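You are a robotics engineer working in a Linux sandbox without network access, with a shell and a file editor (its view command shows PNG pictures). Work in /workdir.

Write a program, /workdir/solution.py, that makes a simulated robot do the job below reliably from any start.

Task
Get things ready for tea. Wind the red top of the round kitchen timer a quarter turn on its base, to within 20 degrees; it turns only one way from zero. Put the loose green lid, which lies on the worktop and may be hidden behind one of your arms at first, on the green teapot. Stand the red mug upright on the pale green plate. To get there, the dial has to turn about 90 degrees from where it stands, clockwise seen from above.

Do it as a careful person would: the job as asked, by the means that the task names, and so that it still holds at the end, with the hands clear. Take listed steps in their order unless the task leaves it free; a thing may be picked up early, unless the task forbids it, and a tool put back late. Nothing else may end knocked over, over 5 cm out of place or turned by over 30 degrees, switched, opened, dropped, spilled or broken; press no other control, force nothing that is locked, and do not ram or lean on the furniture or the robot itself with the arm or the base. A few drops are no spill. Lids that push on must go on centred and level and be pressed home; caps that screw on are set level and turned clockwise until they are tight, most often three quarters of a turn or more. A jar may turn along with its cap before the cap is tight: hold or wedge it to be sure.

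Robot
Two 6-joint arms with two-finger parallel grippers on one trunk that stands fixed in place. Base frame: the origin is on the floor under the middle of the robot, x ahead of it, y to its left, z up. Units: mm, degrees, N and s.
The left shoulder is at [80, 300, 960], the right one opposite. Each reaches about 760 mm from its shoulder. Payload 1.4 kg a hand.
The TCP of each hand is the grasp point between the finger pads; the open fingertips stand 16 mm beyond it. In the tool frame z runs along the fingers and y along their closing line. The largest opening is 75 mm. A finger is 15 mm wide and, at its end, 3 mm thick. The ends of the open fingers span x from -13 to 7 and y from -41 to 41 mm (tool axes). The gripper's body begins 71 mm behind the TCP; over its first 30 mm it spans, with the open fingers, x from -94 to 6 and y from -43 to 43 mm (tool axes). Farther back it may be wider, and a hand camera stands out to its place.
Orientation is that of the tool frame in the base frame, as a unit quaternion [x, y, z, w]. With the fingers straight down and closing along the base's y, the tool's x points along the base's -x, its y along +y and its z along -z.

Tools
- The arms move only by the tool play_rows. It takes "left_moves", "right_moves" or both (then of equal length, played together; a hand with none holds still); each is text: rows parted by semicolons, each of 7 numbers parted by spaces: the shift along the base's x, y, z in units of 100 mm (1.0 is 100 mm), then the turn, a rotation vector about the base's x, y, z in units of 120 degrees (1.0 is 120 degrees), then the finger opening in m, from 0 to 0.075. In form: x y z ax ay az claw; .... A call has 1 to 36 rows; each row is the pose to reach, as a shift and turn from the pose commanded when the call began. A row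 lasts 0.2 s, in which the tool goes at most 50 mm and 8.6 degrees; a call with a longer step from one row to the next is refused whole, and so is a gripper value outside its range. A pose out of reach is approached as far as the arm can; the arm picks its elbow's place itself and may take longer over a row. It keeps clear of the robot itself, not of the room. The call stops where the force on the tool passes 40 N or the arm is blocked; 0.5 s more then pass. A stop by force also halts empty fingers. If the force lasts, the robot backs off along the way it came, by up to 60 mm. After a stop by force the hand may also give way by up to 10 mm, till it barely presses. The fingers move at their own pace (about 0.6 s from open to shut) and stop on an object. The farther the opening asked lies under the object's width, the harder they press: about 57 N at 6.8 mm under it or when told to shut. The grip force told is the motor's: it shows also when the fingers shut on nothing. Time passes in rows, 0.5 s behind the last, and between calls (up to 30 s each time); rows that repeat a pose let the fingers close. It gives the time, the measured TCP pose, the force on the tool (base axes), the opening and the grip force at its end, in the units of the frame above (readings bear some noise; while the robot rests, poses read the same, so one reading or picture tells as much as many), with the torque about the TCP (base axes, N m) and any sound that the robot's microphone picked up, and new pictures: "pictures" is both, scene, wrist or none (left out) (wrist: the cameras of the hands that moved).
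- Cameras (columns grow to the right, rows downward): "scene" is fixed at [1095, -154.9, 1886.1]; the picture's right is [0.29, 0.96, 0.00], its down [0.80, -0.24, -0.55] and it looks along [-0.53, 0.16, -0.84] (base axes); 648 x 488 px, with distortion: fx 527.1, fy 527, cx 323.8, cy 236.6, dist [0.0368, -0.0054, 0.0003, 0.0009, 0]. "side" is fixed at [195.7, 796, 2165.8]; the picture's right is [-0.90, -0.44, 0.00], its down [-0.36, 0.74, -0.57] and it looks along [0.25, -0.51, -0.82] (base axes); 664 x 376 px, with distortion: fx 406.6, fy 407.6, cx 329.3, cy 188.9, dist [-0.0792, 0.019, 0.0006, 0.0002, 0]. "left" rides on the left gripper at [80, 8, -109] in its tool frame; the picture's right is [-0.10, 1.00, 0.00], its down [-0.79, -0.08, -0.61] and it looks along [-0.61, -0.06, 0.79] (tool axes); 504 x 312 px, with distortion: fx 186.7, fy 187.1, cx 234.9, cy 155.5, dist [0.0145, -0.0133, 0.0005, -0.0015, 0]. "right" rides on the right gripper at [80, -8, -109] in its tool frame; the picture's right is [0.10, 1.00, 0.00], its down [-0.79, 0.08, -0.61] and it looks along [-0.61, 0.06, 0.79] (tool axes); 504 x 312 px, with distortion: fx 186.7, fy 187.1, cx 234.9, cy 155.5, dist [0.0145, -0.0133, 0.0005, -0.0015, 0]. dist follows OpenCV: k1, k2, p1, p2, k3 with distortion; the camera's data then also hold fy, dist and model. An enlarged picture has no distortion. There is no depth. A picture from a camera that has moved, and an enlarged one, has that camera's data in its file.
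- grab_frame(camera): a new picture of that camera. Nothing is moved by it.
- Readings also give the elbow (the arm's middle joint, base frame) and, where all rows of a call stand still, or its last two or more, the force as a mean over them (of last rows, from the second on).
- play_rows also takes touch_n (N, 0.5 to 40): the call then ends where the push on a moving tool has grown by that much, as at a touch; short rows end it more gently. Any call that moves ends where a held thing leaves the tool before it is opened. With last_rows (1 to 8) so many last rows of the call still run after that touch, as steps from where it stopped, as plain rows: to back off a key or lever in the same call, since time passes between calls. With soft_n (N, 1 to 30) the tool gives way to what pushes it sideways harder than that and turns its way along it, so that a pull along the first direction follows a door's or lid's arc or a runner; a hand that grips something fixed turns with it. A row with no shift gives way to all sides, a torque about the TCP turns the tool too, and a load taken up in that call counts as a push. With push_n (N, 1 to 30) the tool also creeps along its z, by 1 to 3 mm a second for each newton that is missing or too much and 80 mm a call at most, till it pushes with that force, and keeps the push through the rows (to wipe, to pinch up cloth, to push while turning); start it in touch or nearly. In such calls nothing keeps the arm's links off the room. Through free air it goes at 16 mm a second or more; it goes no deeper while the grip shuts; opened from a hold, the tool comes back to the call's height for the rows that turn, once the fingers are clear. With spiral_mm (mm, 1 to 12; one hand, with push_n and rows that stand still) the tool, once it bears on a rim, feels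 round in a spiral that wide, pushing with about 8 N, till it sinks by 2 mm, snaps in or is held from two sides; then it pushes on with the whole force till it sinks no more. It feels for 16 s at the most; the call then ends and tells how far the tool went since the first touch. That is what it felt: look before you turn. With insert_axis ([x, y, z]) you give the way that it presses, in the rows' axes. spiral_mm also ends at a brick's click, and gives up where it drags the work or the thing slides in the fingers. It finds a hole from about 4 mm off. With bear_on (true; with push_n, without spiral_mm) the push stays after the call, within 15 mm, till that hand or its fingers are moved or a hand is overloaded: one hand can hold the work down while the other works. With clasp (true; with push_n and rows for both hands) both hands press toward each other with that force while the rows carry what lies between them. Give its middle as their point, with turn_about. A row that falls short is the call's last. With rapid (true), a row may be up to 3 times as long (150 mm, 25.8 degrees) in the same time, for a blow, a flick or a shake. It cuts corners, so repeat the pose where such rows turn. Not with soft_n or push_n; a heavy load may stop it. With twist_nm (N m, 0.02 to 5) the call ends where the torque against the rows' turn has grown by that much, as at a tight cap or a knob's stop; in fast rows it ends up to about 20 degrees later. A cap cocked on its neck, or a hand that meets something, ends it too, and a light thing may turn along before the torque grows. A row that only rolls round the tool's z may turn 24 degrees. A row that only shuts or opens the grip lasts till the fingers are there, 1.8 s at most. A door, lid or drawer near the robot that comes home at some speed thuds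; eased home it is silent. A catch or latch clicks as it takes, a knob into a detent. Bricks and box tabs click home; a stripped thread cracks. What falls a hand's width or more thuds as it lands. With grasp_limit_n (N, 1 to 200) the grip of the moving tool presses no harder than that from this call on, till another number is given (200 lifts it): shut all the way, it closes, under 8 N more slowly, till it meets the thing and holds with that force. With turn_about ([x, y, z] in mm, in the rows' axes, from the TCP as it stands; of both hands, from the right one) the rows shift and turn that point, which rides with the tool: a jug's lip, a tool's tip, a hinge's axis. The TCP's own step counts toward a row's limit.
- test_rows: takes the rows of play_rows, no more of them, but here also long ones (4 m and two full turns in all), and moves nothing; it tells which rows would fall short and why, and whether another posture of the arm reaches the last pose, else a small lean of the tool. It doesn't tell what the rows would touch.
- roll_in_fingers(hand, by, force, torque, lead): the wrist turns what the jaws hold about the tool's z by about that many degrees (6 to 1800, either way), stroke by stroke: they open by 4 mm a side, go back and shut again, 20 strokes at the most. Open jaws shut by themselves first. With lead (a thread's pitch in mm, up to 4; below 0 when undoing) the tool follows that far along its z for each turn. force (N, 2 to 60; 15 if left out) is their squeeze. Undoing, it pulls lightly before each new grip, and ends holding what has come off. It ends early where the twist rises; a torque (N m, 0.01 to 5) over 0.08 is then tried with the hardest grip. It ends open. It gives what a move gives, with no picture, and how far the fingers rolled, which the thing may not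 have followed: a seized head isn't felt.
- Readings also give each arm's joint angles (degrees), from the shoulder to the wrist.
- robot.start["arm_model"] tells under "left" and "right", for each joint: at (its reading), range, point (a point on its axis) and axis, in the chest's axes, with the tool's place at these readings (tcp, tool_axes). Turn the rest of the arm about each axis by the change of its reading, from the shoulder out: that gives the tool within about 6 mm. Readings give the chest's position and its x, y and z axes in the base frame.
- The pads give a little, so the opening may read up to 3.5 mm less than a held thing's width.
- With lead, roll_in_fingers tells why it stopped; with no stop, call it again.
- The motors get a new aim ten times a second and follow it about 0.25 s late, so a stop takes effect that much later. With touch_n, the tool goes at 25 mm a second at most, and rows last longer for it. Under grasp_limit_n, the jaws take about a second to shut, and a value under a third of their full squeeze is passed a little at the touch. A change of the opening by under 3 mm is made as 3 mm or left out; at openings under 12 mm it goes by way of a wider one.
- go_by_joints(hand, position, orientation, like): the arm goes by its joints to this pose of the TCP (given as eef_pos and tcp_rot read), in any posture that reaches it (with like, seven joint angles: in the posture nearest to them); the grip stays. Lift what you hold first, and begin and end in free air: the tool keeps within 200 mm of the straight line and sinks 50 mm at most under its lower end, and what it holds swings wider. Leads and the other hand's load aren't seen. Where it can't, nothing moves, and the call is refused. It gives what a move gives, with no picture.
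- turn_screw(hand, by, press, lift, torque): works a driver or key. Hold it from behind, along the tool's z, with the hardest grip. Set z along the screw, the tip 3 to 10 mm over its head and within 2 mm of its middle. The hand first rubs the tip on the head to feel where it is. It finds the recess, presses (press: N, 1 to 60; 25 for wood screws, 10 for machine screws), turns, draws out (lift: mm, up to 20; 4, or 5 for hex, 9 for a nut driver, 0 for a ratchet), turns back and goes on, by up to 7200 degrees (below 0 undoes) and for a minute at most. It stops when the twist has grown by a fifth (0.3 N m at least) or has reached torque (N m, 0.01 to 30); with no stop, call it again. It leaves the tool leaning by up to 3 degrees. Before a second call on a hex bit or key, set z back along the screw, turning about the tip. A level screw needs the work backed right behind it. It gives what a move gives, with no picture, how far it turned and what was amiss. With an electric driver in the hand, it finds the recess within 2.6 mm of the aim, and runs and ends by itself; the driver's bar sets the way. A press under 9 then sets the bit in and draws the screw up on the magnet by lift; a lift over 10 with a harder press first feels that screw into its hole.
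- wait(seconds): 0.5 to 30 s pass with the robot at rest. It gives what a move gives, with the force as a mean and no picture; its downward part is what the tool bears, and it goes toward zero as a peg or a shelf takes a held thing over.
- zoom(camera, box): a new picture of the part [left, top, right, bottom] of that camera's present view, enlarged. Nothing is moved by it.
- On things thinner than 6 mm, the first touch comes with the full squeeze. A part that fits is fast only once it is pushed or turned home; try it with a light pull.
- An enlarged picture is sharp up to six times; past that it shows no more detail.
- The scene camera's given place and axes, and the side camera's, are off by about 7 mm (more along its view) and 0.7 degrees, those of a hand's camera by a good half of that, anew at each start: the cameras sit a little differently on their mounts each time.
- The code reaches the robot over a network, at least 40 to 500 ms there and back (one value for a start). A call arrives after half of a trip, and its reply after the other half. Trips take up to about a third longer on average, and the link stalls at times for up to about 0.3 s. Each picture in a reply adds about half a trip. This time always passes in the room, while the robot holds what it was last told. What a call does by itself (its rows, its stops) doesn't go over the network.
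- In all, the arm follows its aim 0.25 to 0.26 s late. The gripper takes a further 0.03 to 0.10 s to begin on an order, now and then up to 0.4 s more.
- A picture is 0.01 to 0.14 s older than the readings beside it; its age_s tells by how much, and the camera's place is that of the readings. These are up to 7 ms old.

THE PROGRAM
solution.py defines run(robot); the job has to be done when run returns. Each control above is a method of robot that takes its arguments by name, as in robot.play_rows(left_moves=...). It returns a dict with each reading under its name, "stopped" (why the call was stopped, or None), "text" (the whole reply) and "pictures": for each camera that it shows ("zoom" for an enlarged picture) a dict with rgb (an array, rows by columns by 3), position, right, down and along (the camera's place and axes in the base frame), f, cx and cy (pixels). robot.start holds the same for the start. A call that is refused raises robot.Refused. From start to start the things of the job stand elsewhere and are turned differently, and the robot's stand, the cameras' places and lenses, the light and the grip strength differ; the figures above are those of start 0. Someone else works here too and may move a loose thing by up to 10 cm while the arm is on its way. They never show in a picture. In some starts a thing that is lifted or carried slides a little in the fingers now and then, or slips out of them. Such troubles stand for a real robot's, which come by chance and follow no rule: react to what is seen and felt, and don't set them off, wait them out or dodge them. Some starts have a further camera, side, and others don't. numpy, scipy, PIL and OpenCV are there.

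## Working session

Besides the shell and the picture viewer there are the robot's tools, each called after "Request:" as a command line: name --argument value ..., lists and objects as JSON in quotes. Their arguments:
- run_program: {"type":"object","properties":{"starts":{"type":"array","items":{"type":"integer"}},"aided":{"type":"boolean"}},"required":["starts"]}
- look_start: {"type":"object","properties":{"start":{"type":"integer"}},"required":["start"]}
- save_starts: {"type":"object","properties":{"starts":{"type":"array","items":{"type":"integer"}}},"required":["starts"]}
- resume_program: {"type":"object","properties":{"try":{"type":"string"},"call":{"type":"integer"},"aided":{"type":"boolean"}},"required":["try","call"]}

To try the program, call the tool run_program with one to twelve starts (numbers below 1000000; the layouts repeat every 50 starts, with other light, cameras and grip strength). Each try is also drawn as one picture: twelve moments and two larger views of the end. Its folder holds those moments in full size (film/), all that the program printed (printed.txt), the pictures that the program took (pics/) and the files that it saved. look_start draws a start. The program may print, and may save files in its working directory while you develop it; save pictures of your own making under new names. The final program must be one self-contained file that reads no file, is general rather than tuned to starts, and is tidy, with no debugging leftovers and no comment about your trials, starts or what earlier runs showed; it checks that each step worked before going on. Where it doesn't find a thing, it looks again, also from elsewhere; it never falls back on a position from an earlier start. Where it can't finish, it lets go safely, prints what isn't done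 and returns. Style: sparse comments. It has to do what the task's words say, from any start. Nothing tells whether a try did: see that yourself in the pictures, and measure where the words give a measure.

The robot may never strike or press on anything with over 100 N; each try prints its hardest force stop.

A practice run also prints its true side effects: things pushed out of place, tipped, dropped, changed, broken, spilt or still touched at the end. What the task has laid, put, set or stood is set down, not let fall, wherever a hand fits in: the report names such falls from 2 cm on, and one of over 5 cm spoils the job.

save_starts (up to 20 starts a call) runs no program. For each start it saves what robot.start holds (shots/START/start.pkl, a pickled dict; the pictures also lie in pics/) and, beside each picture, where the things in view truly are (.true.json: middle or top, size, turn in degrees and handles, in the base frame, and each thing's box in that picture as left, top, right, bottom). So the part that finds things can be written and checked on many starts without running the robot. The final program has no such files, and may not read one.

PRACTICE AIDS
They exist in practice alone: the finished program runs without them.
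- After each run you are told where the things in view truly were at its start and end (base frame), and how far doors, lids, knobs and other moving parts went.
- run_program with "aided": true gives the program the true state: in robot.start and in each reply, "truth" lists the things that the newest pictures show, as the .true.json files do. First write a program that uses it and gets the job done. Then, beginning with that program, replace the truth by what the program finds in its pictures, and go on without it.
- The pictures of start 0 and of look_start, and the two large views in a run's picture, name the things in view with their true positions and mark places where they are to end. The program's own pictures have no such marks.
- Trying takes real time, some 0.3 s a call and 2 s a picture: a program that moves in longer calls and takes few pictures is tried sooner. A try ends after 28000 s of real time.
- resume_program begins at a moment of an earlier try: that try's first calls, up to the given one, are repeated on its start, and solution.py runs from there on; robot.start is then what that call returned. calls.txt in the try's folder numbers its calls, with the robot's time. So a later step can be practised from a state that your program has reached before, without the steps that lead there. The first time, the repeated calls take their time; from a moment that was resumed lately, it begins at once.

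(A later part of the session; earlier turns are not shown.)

```bash
cd /workdir && cat build.sh && wc -l src/*.py && cat src/a_head.py src/b_shapes.py
```

```text
cd /workdir; if [ "$1" = final ]; then cat src/[a-f]_*.py > solution.py; else cat src/[a-f]_*.py dev_shim.py > solution.py; fi; python -m py_compile solution.py
   75 src/a_head.py
  105 src/b_shapes.py
  319 src/c_vision.py
  240 src/d_arm.py
  244 src/e_plan.py
  480 src/f_job.py
 1463 total
"""Get things ready for tea: wind the timer, put the lid on the teapot, stand the mug on the plate.

The fixed cameras find the things. Each hand then measures them against its own fingertips by
fitting their outlines, since the arms' readings are off by some millimetres and degrees.
Units are mm, degrees and N. A thing's place is the middle of its underside.
"""
import itertools
from collections import namedtuple

import cv2
import numpy as np
from numpy.lib.stride_tricks import sliding_window_view
from scipy.ndimage import gaussian_filter1d, maximum_filter1d
from scipy.spatial.transform import Rotation

UP = np.array([0.0, 0.0, 1.0])
UPRIGHT = np.eye(3)
WORKTOP = 900.0
COARSE, FINE = 44, 140  # points on an outline


class Trouble(Exception):
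    """A step went wrong: the hands withdraw and it is tried afresh."""


class Outdated(Trouble):
    """What has been seen has overtaken the plan: the step is planned again."""


def unit(v):
    return v / np.linalg.norm(v, axis=-1, keepdims=True)


def heading(deg):
    a = np.radians(deg)
    return np.stack([np.cos(a), np.sin(a), np.zeros_like(a)], -1)


def bearing(v):
    return np.degrees(np.arctan2(v[..., 1], v[..., 0]))


def wrap(deg):
    return (deg + 180.0) % 360.0 - 180.0


def turn(rotvec_deg):
    return Rotation.from_rotvec(np.radians(rotvec_deg)).as_matrix()


def turn_of(matrix):
    return np.degrees(Rotation.from_matrix(matrix).as_rotvec())


def tilt_of(rot):
    return np.degrees(np.arccos(np.clip(rot[2, 2], -1, 1)))


def flat(v):
    return np.linalg.norm(np.asarray(v)[..., :2], axis=-1)


def ramp(x, lo, hi):
    return np.clip((x - lo) / (hi - lo), 0.0, 1.0)


def ease(steps):
    """Shares of a way of so many full steps, with shorter ones at both ends."""
    count = int(np.ceil(steps + 1.5))
    speed = np.minimum(np.minimum(np.arange(count) + 1.0, (count - np.arange(count)) * 0.8 - 0.3), 2.0)
    return (np.cumsum(speed) / speed.sum())[:, None]


def ring(r, z, n=72):
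    return r * heading(np.arange(n) * 360.0 / n) + z * UP


def along_path(points, px, step):
    """Evenly spaced points along a path in the picture, and the normals to its right."""
    edge = np.diff(px, axis=0)
    length = np.r_[0, np.cumsum(np.linalg.norm(edge, axis=1) + 1e-9)]
    at = np.arange(min(step, length[-1]) / 2, length[-1], step)
    k = np.searchsorted(length, at) - 1
    share = ((at - length[k]) / (length[k + 1] - length[k]))[:, None]
    return points[k] + share * (points[k + 1] - points[k]), unit(edge[k] + 1e-9)[:, ::-1] * [1, -1]


class Shape:
    """A round thing. Its convex parts, mouth, handle, spout and a foot to keep in view are given as (radius, height).

    A picture has to take in a share of its outline (shown), and to bear out enough of that to within blur mm.
    """

    def __init__(self, colour, enough, profiles, mouth=None, limbs=(), foot=None, blur=0.6, shown=0.5):
        self.colour, self.enough, self.blur, self.shown, self.mouth = colour, enough, blur, shown, mouth
        self.limbs = [np.array(line, float) for line in limbs]
        self.parts = [np.vstack([ring(r, z) for r, z in profile]) for profile in profiles]
        self.points = np.vstack(self.parts or [ring(*mouth)])
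        self.framed = np.vstack([self.points, ring(*foot)]) if foot else self.points
        self.radius, self.middle = flat(self.points).max(), UP * (self.points[:, 2].min() + self.points[:, 2].max()) / 2

    def outline(self, view, pos, rot, count=FINE):
        """Points of the thing that lie on its edges, and the outward directions in the picture."""
        def project(points):
            return view.project(points @ rot.T + pos)

        paths = []
        for part in self.parts:
            order = cv2.convexHull(project(part).astype(np.float32), returnPoints=False)[:, 0]
            paths.append(part[np.r_[order, order[0]]])
        shadows = [project(hull).astype(np.float32) for hull in paths]
        eye = rot.T @ (view.eye - pos)
        if not paths or self.mouth and eye[2] > self.mouth[1] + 0.12 * flat(eye):
            r, z = self.mouth
            reach = 180 if self.colour == "green" and eye[2] > z + flat(eye) else 80
            paths.append(r * heading(bearing(eye) + np.linspace(-reach, reach, 60)) + z * UP)
        length = sum(np.linalg.norm(np.diff(project(path), axis=0), axis=1).sum() for path in paths)
        found = []
        for k, path in enumerate(paths):
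            points, normals = along_path(path, project(path), np.clip(length, 0.5 * count, 1100) / count)
            keep = np.ones(len(points), bool)
            for other in shadows[:k] + shadows[k + 1:] if k < len(shadows) else ():
                keep &= [cv2.pointPolygonTest(other, tuple(u), True) < -view.scale(pos) for u in project(points)]
            found.append((points[keep], normals[keep]))
        return np.vstack([p for p, _ in found]), np.vstack([n for _, n in found])

    def in_mouth(self, eye, points):
        if not self.mouth:
            return np.zeros(len(points), bool)
        share = (self.mouth[1] - eye[2]) / (points[:, 2] - eye[2] + 1e-9)
        return (share > 0) & (flat(eye + share[:, None] * (points - eye)) < self.mouth[0])


class TimerTop(Shape):
    """The red cap and the edges of the white label. At a grazing angle the glossy top shows no clear edge."""

    def outline(self, view, pos, rot, count=FINE):
        points, normals = super().outline(view, pos, rot, count * 3 // 2)
        eye = rot.T @ (view.eye - pos)
        keep = (points[:, 2] > 50.8) & (points[:, 2] < (58.0 if eye[2] < 61.0 + 0.25 * flat(eye) else np.inf))
        front = 31.0 * heading(bearing(eye) + np.linspace(70, -70, 40))
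        lines = [(front + 50.5 * UP, 260.0)]
        if count == FINE and view.scale(pos) > 1.6:
            aside = np.degrees(np.arccos(31.0 / max(flat(eye), 40.0)))
            lines += [(front[::-1] + 36.1 * UP, 260.0)]
            lines += [(31.0 * heading(bearing(eye) + s * aside) + np.outer([37, 50][::-s], UP), 130.0) for s in (-1, 1)]
        step = view.scale(pos) / count
        found = [along_path(line, view.project(line @ rot.T + pos), gap * step) for line, gap in lines]
        return np.vstack([points[keep]] + [p for p, _ in found]), np.vstack([normals[keep]] + [n for _, n in found])


class Fingers:
    """The open fingers' edges as the hand's camera sees them, in the tool frame."""
    colour, radius, blur, shown, middle, mouth, in_mouth = "dark", 20.0, 0.6, 0.5, np.zeros(3), None, Shape.in_mouth
    edge = np.array([(-30.7, 37.5, -21.5), (-5.1, 37.5, 13.7), (7.1, 37.5, 13.7), (7.7, 40, 13.7), (7.4, 45.1, -12.7),
                     (7.4, 53.3, -32.1)])

    def outline(self, view, pos, rot, count=FINE):
        paths = [self.edge, self.edge[::-1] * [1, -1, 1]]
        step = 200.0 * view.scale(pos) / count
        found = [along_path(path, view.project(path @ rot.T + pos), step) for path in paths]
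        return np.vstack([p for p, _ in found]), np.vstack([n for _, n in found])


LID_TOP = [[(43, 9), (43, 10.5), (41.3, 11.4), (33.7, 15.5), (22.3, 20.4), (8, 22.7)], [(5.1, 22), (4.8, 31)],
           [(5.2, 30.3), (8.8, 33.4), (9.6, 36.2), (8.2, 40), (5.1, 40)]]
SHAPES = {
    "pot": Shape("green", 0.42, [[(45, 1), (52.3, 9), (62, 27), (68, 50), (68.8, 65), (67.4, 82), (62.4, 98),
                                  (55.4, 108), (43, 115)], [(42.4, 115), (42.4, 118), (40.4, 119)]], (38.7, 117.2),
                 [[(66, 92), (90, 96), (108, 88), (118, 68), (110, 50), (92, 34), (70, 24)],
                  [(-70, 42), (-95, 55), (-107, 75), (-117, 95), (-124, 110)]], blur=1.5),
    "mug": Shape("red", 0.5, [[(33.1, 0), (37.5, 3.3), (39.1, 93.4), (36.9, 95)]], (37.7, 95.2),
                 [[(42, 76), (55, 80), (66, 72), (72, 56), (68, 38), (56, 22), (42, 15)]]),
    "plate": Shape("pale", 0.5, [[(99, 20), (100, 19)]], blur=1.5, shown=0.25),
    "lid": Shape("green", 0.55, LID_TOP),
    "timer": TimerTop("red", 0.48, [[(30.85, 50.4), (30.6, 52), (27.9, 57.6), (23.5, 59.5), (19.5, 61.5)]],
                      foot=(31, 22)),
}
POT_MOUTH = Shape("green", 0.7, [], SHAPES["pot"].mouth)
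LIFTED_LID = Shape("green", 0.55, LID_TOP + [[(35.5, 0), (37, 9)]])
```

```bash
cd /workdir && cat src/d_arm.py src/e_plan.py
```

```text
JOINTS = [0, 1, 3, 4, 5, 6]
STIFFNESS = np.radians([80.0, 80.0, 80.0, 10.0, 10.0, 10.0])  # N m per degree
FRICTION_LAG = np.array([0.15, 0.7, 0.5, 0.45, 0.27, 0.2])
# A fading to and fro of the joints that hardly moves the tool and leaves them in the middle of their friction.
WIGGLE = np.outer([3.0, -2.6, 2.2, -1.9, 1.6, -1.3, 1.05, -0.8, 0.55, 0.0], [0.15, 0.7, -1.2, 0.55, 0.25, 0.25])
AS_READ = np.zeros(9)
SIDEWAYS = [6, 7]
OPEN, WIDE, NARROW = 75.0, 44.0, 31.0


def paced(rows, durations):
    """The rows after the first, drawn out so that each step lasts at least its duration, in rows."""
    clock = np.r_[0, np.cumsum(np.maximum(durations, 1.0))]
    at = np.linspace(0, clock[-1], int(np.ceil(clock[-1] - 0.1)) + 1)[1:]
    return np.stack([np.interp(at, clock, column) for column in rows.T], 1)


def hand_rot(yaw, pitch):
    """Fingers toward yaw, raised by pitch from straight down, closing on a level line."""
    yaw, pitch = np.broadcast_arrays(np.asarray(yaw, float), np.asarray(pitch, float))
    return turn(yaw[..., None] * UP) @ turn(pitch[..., None] * [0, -1, 0]) @ np.diag([-1.0, 1.0, -1.0])


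def hand_points(opening, tips=True):
    """Points on the fingers, the body and the camera, in the tool frame, too close for a handle to pass between."""
    front = np.linspace((6.5, 3, 16), (6.5, 24, -60), 9) + np.outer([0, 0, 0, 0, 0, 1, 2, 3, 4], [0, 1, 0])
    finger = np.linspace(front, np.linspace((-13, 3, 16), (-90, 10, -68), 9), 4).reshape(-1, 3)
    finger = np.vstack([finger, front[2:] * [1, 0.5, 1], front[2:] * [1, 0, 1]]) + [0, opening / 2, 0]
    body = [(x, y, -72) for x in range(-94, 0, 17) for y in (10, 43)] + [(-94, 43, -101), (-44, 43, -101)]
    body += [(8, y, z) for y in (8, 26, 43) for z in (-72, -86, -101)] + [(-8, 20, -140), (-44, 38, -140)]
    camera = [(x, y, z) for x in (66, 81, 96) for y in (7, 22) for z in (-94, -128)]
    camera += np.linspace((22, 10, -103), (50, 10, -110), 3).tolist()
    points = np.vstack([finger[finger[:, 2] < (20 if tips else -15)], body, camera])
    return np.vstack([points, points * [1, -1, 1]])


class Arm:
    """One arm, moved by its joint angles.

    Its true pose follows from the read angles with offsets, learnt from what its camera sees: one for each
    joint, which leave the TCP of the first pose in place, and a shift, most of it the scene camera's error.
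    Its aims lead the wanted angles by the friction's lag and the load's give.
    """

    def __init__(self, robot, side):
        self.robot, self.side = robot, side
        model, chest = robot.start["arm_model"][side], np.array(robot.start["chest position"])
        axes = np.array(robot.start["chest axes"]).T
        self.at, self.limits = np.array(model["at"])[JOINTS], np.array(model["range"])[JOINTS]
        self.points = np.array(model["point"])[JOINTS] @ axes.T + chest
        self.axes = unit(np.array(model["axis"])[JOINTS] @ axes.T)
        self.tcp = axes @ model["tcp"] + chest
        self.tool = Rotation.from_matrix(axes @ np.array(model["tool_axes"]).T).as_matrix()
        self.offsets, self.doubt = AS_READ, np.diag(np.square([0.7, 0.7, 1.3, 3.3, 1.5, 2.5, 18, 18, 4]))
        self.opening, self.load, self.adrift = OPEN, 0.0, False
        self.read(robot.start)
        self.aim, self.last_look, self.last_place, self.camera = self.q, self.q, None, HandCamera(self)
        self.parked = self.solve([300.0, self.points[0][1], 1115.0], hand_rot(0, 55))[0][0]

    def read(self, reply):
        self.reading = (np.array(reply[self.side + "_eef_pos"], float),
                        Rotation.from_quat(reply[self.side + "_tcp_rot"]).as_matrix())
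        self.width, self.clock = reply[self.side + "_gripper_width"], reply["clock"]
        self.q = self.solve(*self.reading, np.array(reply[self.side + "_joint angles"])[JOINTS], AS_READ)[0][0]

    def forward(self, q, offsets=None):
        """Tool positions, orientations and Jacobians (joint by motion) for rows of joint angles."""
        offsets = self.offsets if offsets is None else offsets
        q = np.vstack([self.at, q]) + offsets[:6]
        rot, shift, points, axes = np.tile(UPRIGHT, (len(q), 1, 1)), np.zeros(3), [], []
        for j in range(6):
            points.append(rot @ self.points[j] + shift)
            axes.append(rot @ self.axes[j])
            rot = rot @ turn(np.outer(q[:, j] - self.at[j], self.axes[j]))
            shift = points[-1] - rot @ self.points[j]
        pos, points, axes = rot @ self.tcp + shift, np.stack(points, 1), np.stack(axes, 1)
        jac = np.concatenate([np.cross(axes, pos[:, None] - points), axes], 2)
        return pos[1:] - pos[0] + self.tcp + offsets[6:], rot[1:] @ self.tool, jac[1:]

    def pose(self):
        pos, rot, _ = self.forward(self.q)
        return pos[0], rot[0]

    def solve(self, pos, rot, seed=None, offsets=None):
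        """Joint angles for rows of poses, and how far each stays from the joints' limits."""
        pos, rot = np.reshape(pos, (-1, 3)), np.reshape(rot, (-1, 3, 3))
        q = np.zeros((max(len(pos), len(rot)), 6)) + ([0.0, 30.0, 90.0, 20.0, 90.0, 0.0] if seed is None else seed)
        if seed is None:
            q[:, 0] = bearing(self.tcp - self.points[0]) + self.at[0] - bearing(pos - self.points[0])
        weights = np.array([1, 1, 1, 200, 200, 200.0])
        for _ in range(20):
            p, r, jac = self.forward(q, offsets)
            error = np.hstack([pos - p, np.radians(turn_of(rot @ r.swapaxes(1, 2)))]) * weights
            if np.abs(error).max() < 0.02:
                break
            jac = jac * weights
            damped = jac @ jac.swapaxes(1, 2) + 25 * np.eye(6)
            step = np.degrees(np.linalg.solve(damped, jac @ error[..., None]))[..., 0]
            q = q + step * np.minimum(1.0, 25.0 / (np.abs(step).max(1, keepdims=True) + 1e-9))
        return q, np.where(np.abs(error).max(1) < 0.5, self.margin(q), -90.0)

    def margin(self, q):
        return np.minimum(q - self.limits[:, 0], self.limits[:, 1] - q).min(-1)

    def truly(self, q):
        """The angles that the joints take where these are read, and their margins."""
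        return self.solve(*self.forward(q, np.r_[self.offsets[:6], 0, 0, self.offsets[8]])[:2], q, AS_READ)

    def reach(self, pos, rot):
        """Joint angles for poses, and the degrees they leave to the limits and a stretched elbow."""
        q, margin = self.solve(pos, rot)
        true_q, true_margin = self.truly(q)
        return q, np.min([margin, true_margin, 0.3 * (q[:, 2] - 12.0), 0.3 * (true_q[:, 2] - 12.0)], 0)

    def learn(self, seen, up, place, lean):
        """Set the offsets so that a point seen comes to its place, and the seen up is up to within lean degrees.

        Returns how far sideways the point lies off its place, where that is more than the arm can be wrong by.
        """
        moved = min(np.abs(self.q - self.last_look).max(), 40.0)
        self.doubt += np.diag(np.square([0.03 + 0.003 * moved] * 6 + [1.5 + 0.08 * moved] * 2 + [1.0 + 0.03 * moved]))
        self.doubt[SIDEWAYS, SIDEWAYS] += self.astray(place) ** 2 - self.astray() ** 2
        self.last_look, self.last_place = self.q, place
        (pos, _), _, (jac, first) = self.forward([self.q, self.at])
        shifts = np.radians(jac[:, :3] - first[:, :3] + np.cross(jac[:, 3:], seen - pos))
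        effect = np.block([[shifts.T, np.eye(3)], [np.cross(jac[:, 3:], up).T[:2], np.zeros((2, 3))]])
        miss = np.r_[place - seen, -np.degrees(up[:2])]
        spread = effect @ self.doubt @ effect.T + np.diag(np.square([0.5, 0.5, 0.5, lean, lean]))
        if flat(miss) > 5 + 2.5 * np.sqrt(spread[:2, :2].trace() / 2):
            return (seen - place) * [1, 1, 0]
        gain = self.doubt @ effect.T @ np.linalg.inv(spread)
        self.offsets = self.offsets + gain @ miss
        self.doubt -= gain @ effect @ self.doubt
        return None

    def forget(self):
        """Let the next thing seen set the sideways offsets anew."""
        self.doubt[SIDEWAYS, SIDEWAYS] = 60.0 ** 2

    def unsure(self):
        """By how many degrees the hand may be pitched otherwise than known."""
        return np.sqrt(self.doubt[1:4, 1:4].sum())

    def astray(self, place=None):
        """By how many mm the hand may be off sideways near a place, as the scene camera's error varies."""
        far = 0.0 if place is None or self.last_place is None else flat(place - self.last_place)
        return np.sqrt(self.doubt[SIDEWAYS, SIDEWAYS].mean() + (0.03 * far) ** 2)

    def give(self, q, down, twist=0.0):
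        """How far the joints' aims must lead for the tool to press down (N) and twist (N m)."""
        jac = self.forward(q)[2]
        return (-np.reshape(down, (-1, 1)) * jac[..., 2] / 1000 + np.reshape(twist, (-1, 1)) * jac[..., 5]) / STIFFNESS

    def line(self, pos, rot, step=25.0, part=1.0):
        """Joint rows for a straight move, or the first part of it, that sets out and arrives gently."""
        p, r = self.pose()
        swing = turn_of(rot @ r.T)
        share = part * ease(part * max(np.linalg.norm(pos - p) / step, np.linalg.norm(swing) / 6.0))
        q, margin = self.solve(p + share * (pos - p), turn(share * swing) @ r, self.q)
        if margin.min() < 0:
            raise Outdated("a pose is out of reach")
        return q

    def sweep(self, start, end, step=42.0):
        """Joint rows for a move by the joints."""
        p, r, _ = self.forward(start + np.linspace(0, 1, 9)[:, None] * (end - start))
        shift = np.linalg.norm(np.diff(p, axis=0), axis=1).max()
        swing = np.linalg.norm(turn_of(r[1:] @ r[:-1].swapaxes(1, 2)), axis=1).max()
        return start + ease(8 * max(shift, 6.0 * swing) / step) * (end - start)

    def go(self, pos, rot, step=25.0, part=1.0):
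        self.play(self.line(pos, rot, step, part))

    def settle(self, pos, rot, step=25.0):
        """Come to rest right at a pose in free air. A sag that is left is taken as load."""
        for _ in range(3):
            self.play(self.line(pos, rot, step), wiggle=True)
            miss = pos - self.pose()[0]
            if np.linalg.norm(miss) < 2.2:
                return
            if miss[2] < -10 and not self.load:
                raise Trouble(f"the {self.side} hand has come down on something")
            lift = np.radians(self.give(self.q, -1.0)[0]) @ self.forward(self.q)[2][0, :, 2]
            self.load += 0.7 * miss[2] / lift if self.load else 0.0

    def set_down(self, pos, rot):
        """Lower the load to a pose, then hand its weight over by a straight push that doesn't drag it."""
        path = self.line(pos, rot, step=6.0)
        press = np.r_[np.zeros(len(path)), np.linspace(0, self.load + 2.0, 6)[1:]]
        path = np.vstack([path, np.tile(path[-1], (5, 1))])
        self.play(path, self.give(path, press))

    def rise(self, height, step=15.0):
        """Straight up, and toward the shoulder only as far as the reach demands."""
        pos, rot = self.pose()
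        goals = pos + height * UP - np.outer(np.arange(0, 60, 4), heading(bearing(pos - self.points[0])))
        self.go(goals[np.argmax(self.reach(goals, rot)[1] > 0)], rot, step)

    def wait(self):
        self.read(self.robot.wait(seconds=0.5))

    def grip(self, opening, **options):
        self.opening = opening
        self.send(self.aim, **options)

    def play(self, path, lead=0.0, wiggle=False):
        """Follow rows of joint angles. A nearly straight elbow is moved slowly, or the hand strays from its reading."""
        path = np.vstack([self.q, path])
        stretch = 1 / np.sin(np.radians(np.maximum([path[:, 2], self.truly(path)[0][:, 2]], 15.0) / 2))
        durations = np.abs(np.diff(stretch)).max(0) / 0.09
        lead, path = paced(np.vstack([np.zeros(6), lead + 0 * path[1:]]), durations), paced(path, durations)
        aims = path + FRICTION_LAG * np.clip(np.diff(np.vstack([self.q, path]), axis=0) / 0.1, -1, 1) + lead
        aims = np.vstack([aims, path[-1] + WIGGLE]) if wiggle else aims
        self.send(aims + self.give(aims, -self.load))

    def send(self, aims, **options):
        aims = np.clip(np.vstack([self.aim, aims]), self.limits[:, 0] + 0.5, self.limits[:, 1] - 0.5)
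        p, r, _ = self.forward(aims, AS_READ)
        parts = np.ceil(np.maximum(np.linalg.norm(np.diff(p, axis=0), axis=1) / 48.0,
                                   np.linalg.norm(turn_of(r[1:] @ r[:-1].swapaxes(1, 2)), axis=1) / 8.2) + 1e-9)
        aims = np.vstack([np.linspace(a, b, int(n) + 1)[1:] for a, b, n in zip(aims, aims[1:], parts)])
        for first in range(0, len(aims), 36):
            p, r, _ = self.forward(np.vstack([self.aim, aims[first:first + 36]]), AS_READ)
            rows = np.c_[(p[1:] - p[0]) / 100, turn_of(r[1:] @ r[0].T) / 120, np.full(len(p) - 1, self.opening / 1000)]
            text = ";".join(" ".join(f"{v:.6f}" for v in row) for row in rows)
            reply = self.robot.play_rows(**{self.side + "_moves": text}, **options)
            self.read(reply)
            self.aim = aims[first:first + 36][-1]
            if reply["stopped"] or any("out of reach" in key for key in reply):
                self.aim, self.adrift = self.q, True
                raise Trouble(f"the {self.side} arm stopped: {reply['stopped'] or 'out of reach'}")

    def take_up(self, q):
        """Go to these joint angles by the robot's own means, after which the aim is known exactly."""
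        (pos,), (rot,), _ = self.forward(q, AS_READ)
        self.read(self.robot.go_by_joints(hand=self.side, position=pos.tolist(), like=np.insert(q, 2, 0.0).tolist(),
                                          orientation=Rotation.from_matrix(rot).as_quat().tolist()))
        self.aim, self.adrift = q, False


# Upright cylinders that enclose each thing: offset toward its handle, radius and top.
BULK = {
    "timer": [(0, 32, 62)],
    "lid": [(0, 43, 20), (0, 11, 40)],
    "pot": [(0, 70, 98), (0, 57, 112), (0, 45, 119), (80, 11, 104), (97, 12, 104), (114, 13, 92),
            (-80, 20, 66), (-100, 17, 92), (-119, 14, 121)],
    "mug": [(0, 39, 95), (50, 9, 88), (68, 9, 82)],
    "plate": [(0, 100, 20)],
}
Cargo = namedtuple("Cargo", "base seat play lean squeeze widths slide weight sides pitches best_pitch above lifted bulk")
CARGO = {
    "lid": Cargo(base="pot", seat=109.0, play=5.0, lean=2.8, squeeze=30, widths=(8, 23), slide=12, weight=0.8,
                 sides=(0,), pitches=np.r_[12:36:4, 36:67:2].astype(float), best_pitch=44, above=32.0,
                 lifted=LIFTED_LID, bulk=ring(43, 0, 12)),
    "mug": Cargo(base="plate", seat=9.0, play=20.0, lean=6.0, squeeze=45, widths=(1.5, 14), slide=33, weight=3.0,
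                 sides=(1, -1), pitches=np.arange(15.0, 61, 3), best_pitch=28, above=42.0,
                 lifted=SHAPES["mug"], bulk=np.vstack([ring(39, 0, 12), ring(70, 20, 16)])),
}
LONGEST_STROKE = 55.0
OVER_SEAT = 25.0


class Thing:
    """Where a thing is, and for every second degree of bearing what speaks for its handle pointing there."""

    def __init__(self, pos):
        self.pos, self.handle = pos, np.zeros(180)

    @property
    def yaw(self):
        return 2.0 * gaussian_filter1d(self.handle, 0.7, mode="wrap").argmax()

    @property
    def on_worktop(self):
        return self.pos[2] == WORKTOP


def obstacles(things, without=None):
    rows = []
    for name, thing in things.items():
        for offset, radius, top in BULK[name] if name != without else ():
            rows.append((*(thing.pos + offset * heading(thing.yaw))[:2], radius, thing.pos[2] + top))
    return np.array(rows, np.float32).reshape(-1, 4)


def placed(pos, rot, points):
    return points @ np.reshape(rot, (-1, 3, 3)).swapaxes(1, 2) + np.reshape(pos, (-1, 1, 3))


def clearance(pos, rot, points, cylinders):
    """The least gap from points that ride with the tool to the cylinders and the worktop, for rows of poses."""
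    xs, ys, zs = np.moveaxis(placed(pos, rot, points), -1, 0).astype(np.float32)
    least = zs.min(1) - WORKTOP
    for x, y, radius, top in cylinders:
        aside, above = np.sqrt((xs - x) ** 2 + (ys - y) ** 2) - radius, zs - top
        gaps = np.where((aside > 0) & (above > 0), np.sqrt(aside ** 2 + above ** 2), np.maximum(aside, above))
        least = np.minimum(least, gaps.min(1))
    return least


def shortfall(value, wanted, least, barred=np.inf):
    """A cost that begins where value falls under wanted, and bars less than least."""
    return (np.maximum(wanted - value, 0.0) / (wanted - least)) ** 2 + np.where(value < least, barred, 0.0)


def grid(*axes):
    return [axis.ravel() for axis in np.meshgrid(*axes, indexing="ij")]


def yaws_at(arm, place, spread):
    return bearing(place - arm.points[0]) + np.arange(spread, -spread - 1, -5.0)


def askew(arm, place, yaw):
    return wrap(yaw - bearing(place - arm.points[0]))


def grip_offset(name, yaw, pitch, side=0):
    """From a thing's foot to the TCP that holds the dial, the lid's knob, or the mug's rim on the given side."""
    if name == "timer":  # the fingertips must stay clear of the base
        return 42.5 * UP + 3.0 * heading(yaw) - hand_rot(yaw, pitch) @ [7.0, 0.0, 15.0]
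    if name == "lid":
        return 36.2 * UP - hand_rot(yaw, pitch) @ [-0.5, 0.0, 5.0]
    sin, cos = np.sin(np.radians(pitch))[..., None], np.cos(np.radians(pitch))[..., None]
    depth = np.minimum((22.0 * cos - 7.0) / sin, 13.0)
    ahead = ((depth * sin + 7.0) / cos - 13.5) / 2
    return 35.3 * heading(yaw + 90.0 * side) + (95.0 - depth) * UP + ahead * heading(yaw)


def pose_cost(arm, pos, rot, above, points, cylinders):
    """What speaks against poses and those above them. Only as a last resort may the hand brush another thing."""
    margin = np.minimum(arm.reach(pos, rot)[1], arm.reach(pos + above * UP, rot)[1] + 1)
    lowest = placed(pos, rot, points)[..., 2].min(1)
    gap = np.where(lowest < WORKTOP + 4, -np.inf, clearance(pos, rot, points, cylinders))
    return 1.5 * shortfall(margin, 8, 1.0) + 6.5 * shortfall(gap, 24, -5) + 15 * shortfall(gap, 5, -5)


def plan_stroke(arms, things, wanted):
    """Arm, pitch, first yaw and size of the best clockwise stroke on the dial."""
    place, best, pitches = things["timer"].pos, (np.inf, None), np.arange(10.0, 65, 3)
    for arm in arms:
        yaws = yaws_at(arm, place, 90)
        pitch, yaw = grid(pitches, yaws)
        pos, rot = place + grip_offset("timer", yaw, pitch), hand_rot(yaw, pitch)
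        q = arm.reach(pos, rot)[0]
        cost = pose_cost(arm, pos, rot, 36.0, hand_points(OPEN), obstacles(things, "timer"))
        cost += shortfall(arm.margin(q + arm.give(q, np.full(len(q), 10.0))), 6, 2)
        cost += ((pitch - 46) / 20) ** 2 + (askew(arm, place, yaw) / 120) ** 2
        for strokes in range(int(np.ceil(wanted / LONGEST_STROKE)), int(wanted / 10) + 2):
            span = int(np.ceil(wanted / strokes / 5)) + 1
            windows = sliding_window_view(cost.reshape(len(pitches), -1), span, axis=1)
            total = windows.max(2) + 0.3 * windows.mean(2) + 0.5 * strokes
            i, j = np.unravel_index(total.argmin(), total.shape)
            if total[i, j] < best[0]:
                best = (total[i, j], (arm, pitches[i], yaws[j], wanted / strokes))
    if best[1] is None:
        raise Trouble("no hand can get at the timer")
    return best[1]


def plan_peek(arms, things, side):
    """Arm and joint angles of a pose that shows the timer's base from about this bearing, or None."""
    off, swing, far, dip = grid(np.arange(-50.0, 51, 10), np.arange(-32.0, 33, 16), [150.0, 200, 250], [20.0, 30, 40])
    place = things["timer"].pos + 27 * UP
    rays = far[:, None] * (heading(side + off) + np.outer(np.tan(np.radians(dip)), UP))
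    free = np.min([clearance(place + share * rays, UPRIGHT, np.zeros((1, 3)), obstacles(things, "timer"))
                   for share in np.linspace(0.1, 0.9, 9)], 0)
    rot, best = hand_rot(side + off + 180 + swing, 75 - dip), (np.inf, None)
    for arm in arms:
        pos = place + rays - rot @ arm.camera.lens()[0]
        q, margin = arm.reach(pos, rot)
        room = clearance(pos, rot, hand_points(arm.opening), obstacles(things))
        cost = shortfall(room, 55, 35) + shortfall(free, 15, 3) + shortfall(margin, 14, 2 + 2 * arm.unsure())
        cost += (off / 30) ** 2 + (swing / 40) ** 2 + (far / 300) ** 2
        if cost.min() < best[0]:
            best = (cost.min(), (arm, q[cost.argmin()]))
    return best[1]


def seat_of(name, things):
    return things[CARGO[name].base].pos + CARGO[name].seat * UP


def put_pose(seat, yaw, tip, grasp):
    """The tool's pose that brings a thing held at grasp (its foot and its up in the tool frame) onto its seat.

    The thing is level, or has its far side raised by tip where the arm reaches no farther.
    """
    foot, up = grasp
    across = unit(np.cross(up, [0.0, 0.0, 1.0]))
    level = np.array([np.cross(across, up), across, up])
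    rot = turn(np.multiply.outer(yaw, UP)) @ turn(np.multiply.outer(tip, [0, -1, 0])) @ level
    return seat + 0.7 * np.multiply.outer(tip, UP) - rot @ foot, rot


def put_costs(arm, things, name, grasp, seat):
    """Yaws for setting a held thing on a seat, and what each costs."""
    yaw, tip = grid(yaws_at(arm, seat, 60), np.arange(0.0, 10, 3))
    cost = pose_cost(arm, *put_pose(seat, yaw, tip, grasp), OVER_SEAT, hand_points(WIDE, False), obstacles(things, name))
    return yaw, cost + (askew(arm, seat, yaw) / 70) ** 2 + tip / 4


def plan_take(arms, things, name):
    """Arm, pitch, yaw, side and opening of the best grasp from which the thing can be set on its seat."""
    thing, cargo, best = things[name], CARGO[name], (np.inf, None)
    for arm, side, opening in itertools.product(arms, cargo.sides, (WIDE, NARROW)):
        pitch, yaw = grid(cargo.pitches, yaws_at(arm, thing.pos, 75))
        offset, rot = grip_offset(name, yaw, pitch, side), hand_rot(yaw, pitch)
        cost = pose_cost(arm, thing.pos + offset, rot, cargo.above, hand_points(opening), obstacles(things, name))
        cost += (askew(arm, thing.pos, yaw) / 70) ** 2 + ((pitch - cargo.best_pitch) / 14) ** 2 + (WIDE - opening) / 10
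        if name == "mug":
            cost += 2 * shortfall(np.abs(wrap(yaw + 90 * side - thing.yaw)), 100, 50)
        cheapest = [np.where(pitch == p, cost, np.inf).argmin() for p in cargo.pitches]
        for k in sorted(cheapest, key=cost.__getitem__):
            if cost[k] < best[0]:
                grasp = -offset[k] @ rot[k], rot[k][2]
                total = cost[k] + put_costs(arm, things, name, grasp, seat_of(name, things))[1].min()
                if total < best[0]:
                    best = (total, (arm, pitch[k], yaw[k], side, opening))
    if best[1] is None:
        raise Trouble(f"no hand can take the {name} to its place")
    return best[1]


def plan_put(arm, things, name, grasp, seat):
    yaw, cost = put_costs(arm, things, name, grasp, seat)
    if np.isinf(cost.min()):
        raise Trouble(f"the {name} can't be set on its place as it is held")
    return yaw[cost.argmin()]


def plan_slide(arm, things, foot, radius):
    """The least sideways shift that brings a thing just gripped out from under what overhangs it."""
    (pos, rot), cylinders = arm.pose(), obstacles(things)
    shifts = np.vstack([ring(r, 0, 16) for r in (0, 12, 24, 36, 48, 60)])
    tall = cylinders[cylinders[:, 3] > foot[2] + 30]
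    gaps = [np.min(flat((foot + share * shifts)[:, None] - tall[:, :3]) - tall[:, 2] - radius, 1, initial=10.0)
            for share in (0.0, 0.3, 1.0)]
    room = clearance(pos + shifts, rot, hand_points(arm.width, False), cylinders)
    cost = 0.2 * flat(shifts) - gaps[2] + 5 * np.maximum(gaps[0] - gaps[1], 0)
    cost += 2 * np.maximum(min(room[0], 12) - room, 0)
    return shifts[np.where(arm.reach(pos + shifts + 6 * UP, rot)[1] > 0, cost, np.inf).argmin()]


def plan_vantage(arm, things, name, pos, rot):
    """Joint angles of a roomy pose that shows a thing, with a free line from there to the given pose."""
    yaw, points, cylinders = bearing(rot[:, 2]), hand_points(arm.opening), obstacles(things)
    up, back, dip, swing = grid(np.arange(0.0, 181, 12), np.arange(0.0, 181, 20), [0, 8, 16, 24],
                                [0, askew(arm, pos, yaw) / 2])
    turns = turn_of(turn(np.outer(-swing, UP)) @ turn(np.outer(dip, heading(yaw + 90))))
    ways = [(pos + share * (np.outer(up, UP) - back[:, None] * heading(yaw - swing)), turn(share * turns) @ rot)
            for share in (1.0, 0.75, 0.5, 0.3, 0.15, 0.0)]
    gaps = [clearance(p, r, points, cylinders) for p, r in ways]
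    q, margin = arm.reach(*ways[0])
    eye, axes = arm.camera.lens()
    rays = (things[name].pos + SHAPES[name].points[::6] - ways[0][0][:, None]) @ ways[0][1] - eye
    at_tips = eye + rays * (14.0 - eye[2]) / np.maximum(rays[..., 2:], 1.0)
    masked = (at_tips[..., 0] < 15) & (np.abs(at_tips[..., 1]) > arm.opening / 2 - 8)
    hidden = np.maximum(ramp(np.abs(rays @ axes[1]) / np.maximum(rays @ axes[2], 1.0), 0.62, 0.9), masked).mean(1)
    astray = arm.astray(things[name].pos)
    cost = (1 + arm.unsure()) * shortfall(margin, 7 + 3.3 * arm.unsure(), 0.5) + 4 * hidden
    cost += 3 * shortfall(gaps[0], 32 + 2.5 * astray, 10 + 1.5 * astray, 8)
    cost += 2 * shortfall(np.min(gaps, 0) - np.minimum(gaps[-1], 20.0), 0, -6, 8)
    cost += (up / 150) ** 2 + (back / 150) ** 2 + (dip / 30) ** 2 + (swing / 40) ** 2
    if np.isinf(cost.min()):
        raise Trouble(f"there is no room to look at the {name}")
    return q[cost.argmin()]


def plan_route(arm, goal, points, cylinders, room, step):
    """Joint rows to the goal by the lowest way that keeps so much room."""
    def raised(q, level):
        lifts = np.arange(np.clip(q[1] + 35, 1, 35))  # leaning farther back, the wrist would near the shoulder's axis
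        steps = np.minimum(q + np.outer(lifts, [0, -1, 0, 1, 0, 0]), np.maximum(q, arm.limits[:, 1] - 4))
        high = placed(*arm.forward(steps)[:2], points)[..., 2].min(1) >= level
        return steps[high.argmax() if high.any() else -1]

    for level in np.arange(WORKTOP + 20, WORKTOP + 230, 10):
        way = [arm.q, raised(arm.q, level), raised(goal, level), goal]
        if clearance(*arm.forward(np.linspace(way[1], way[2], 25))[:2], points, cylinders).min() >= room:
            break
    return np.vstack([arm.sweep(a, b, step) for a, b in zip(way, way[1:]) if np.abs(a - b).max() > 0.01] + [goal])
```

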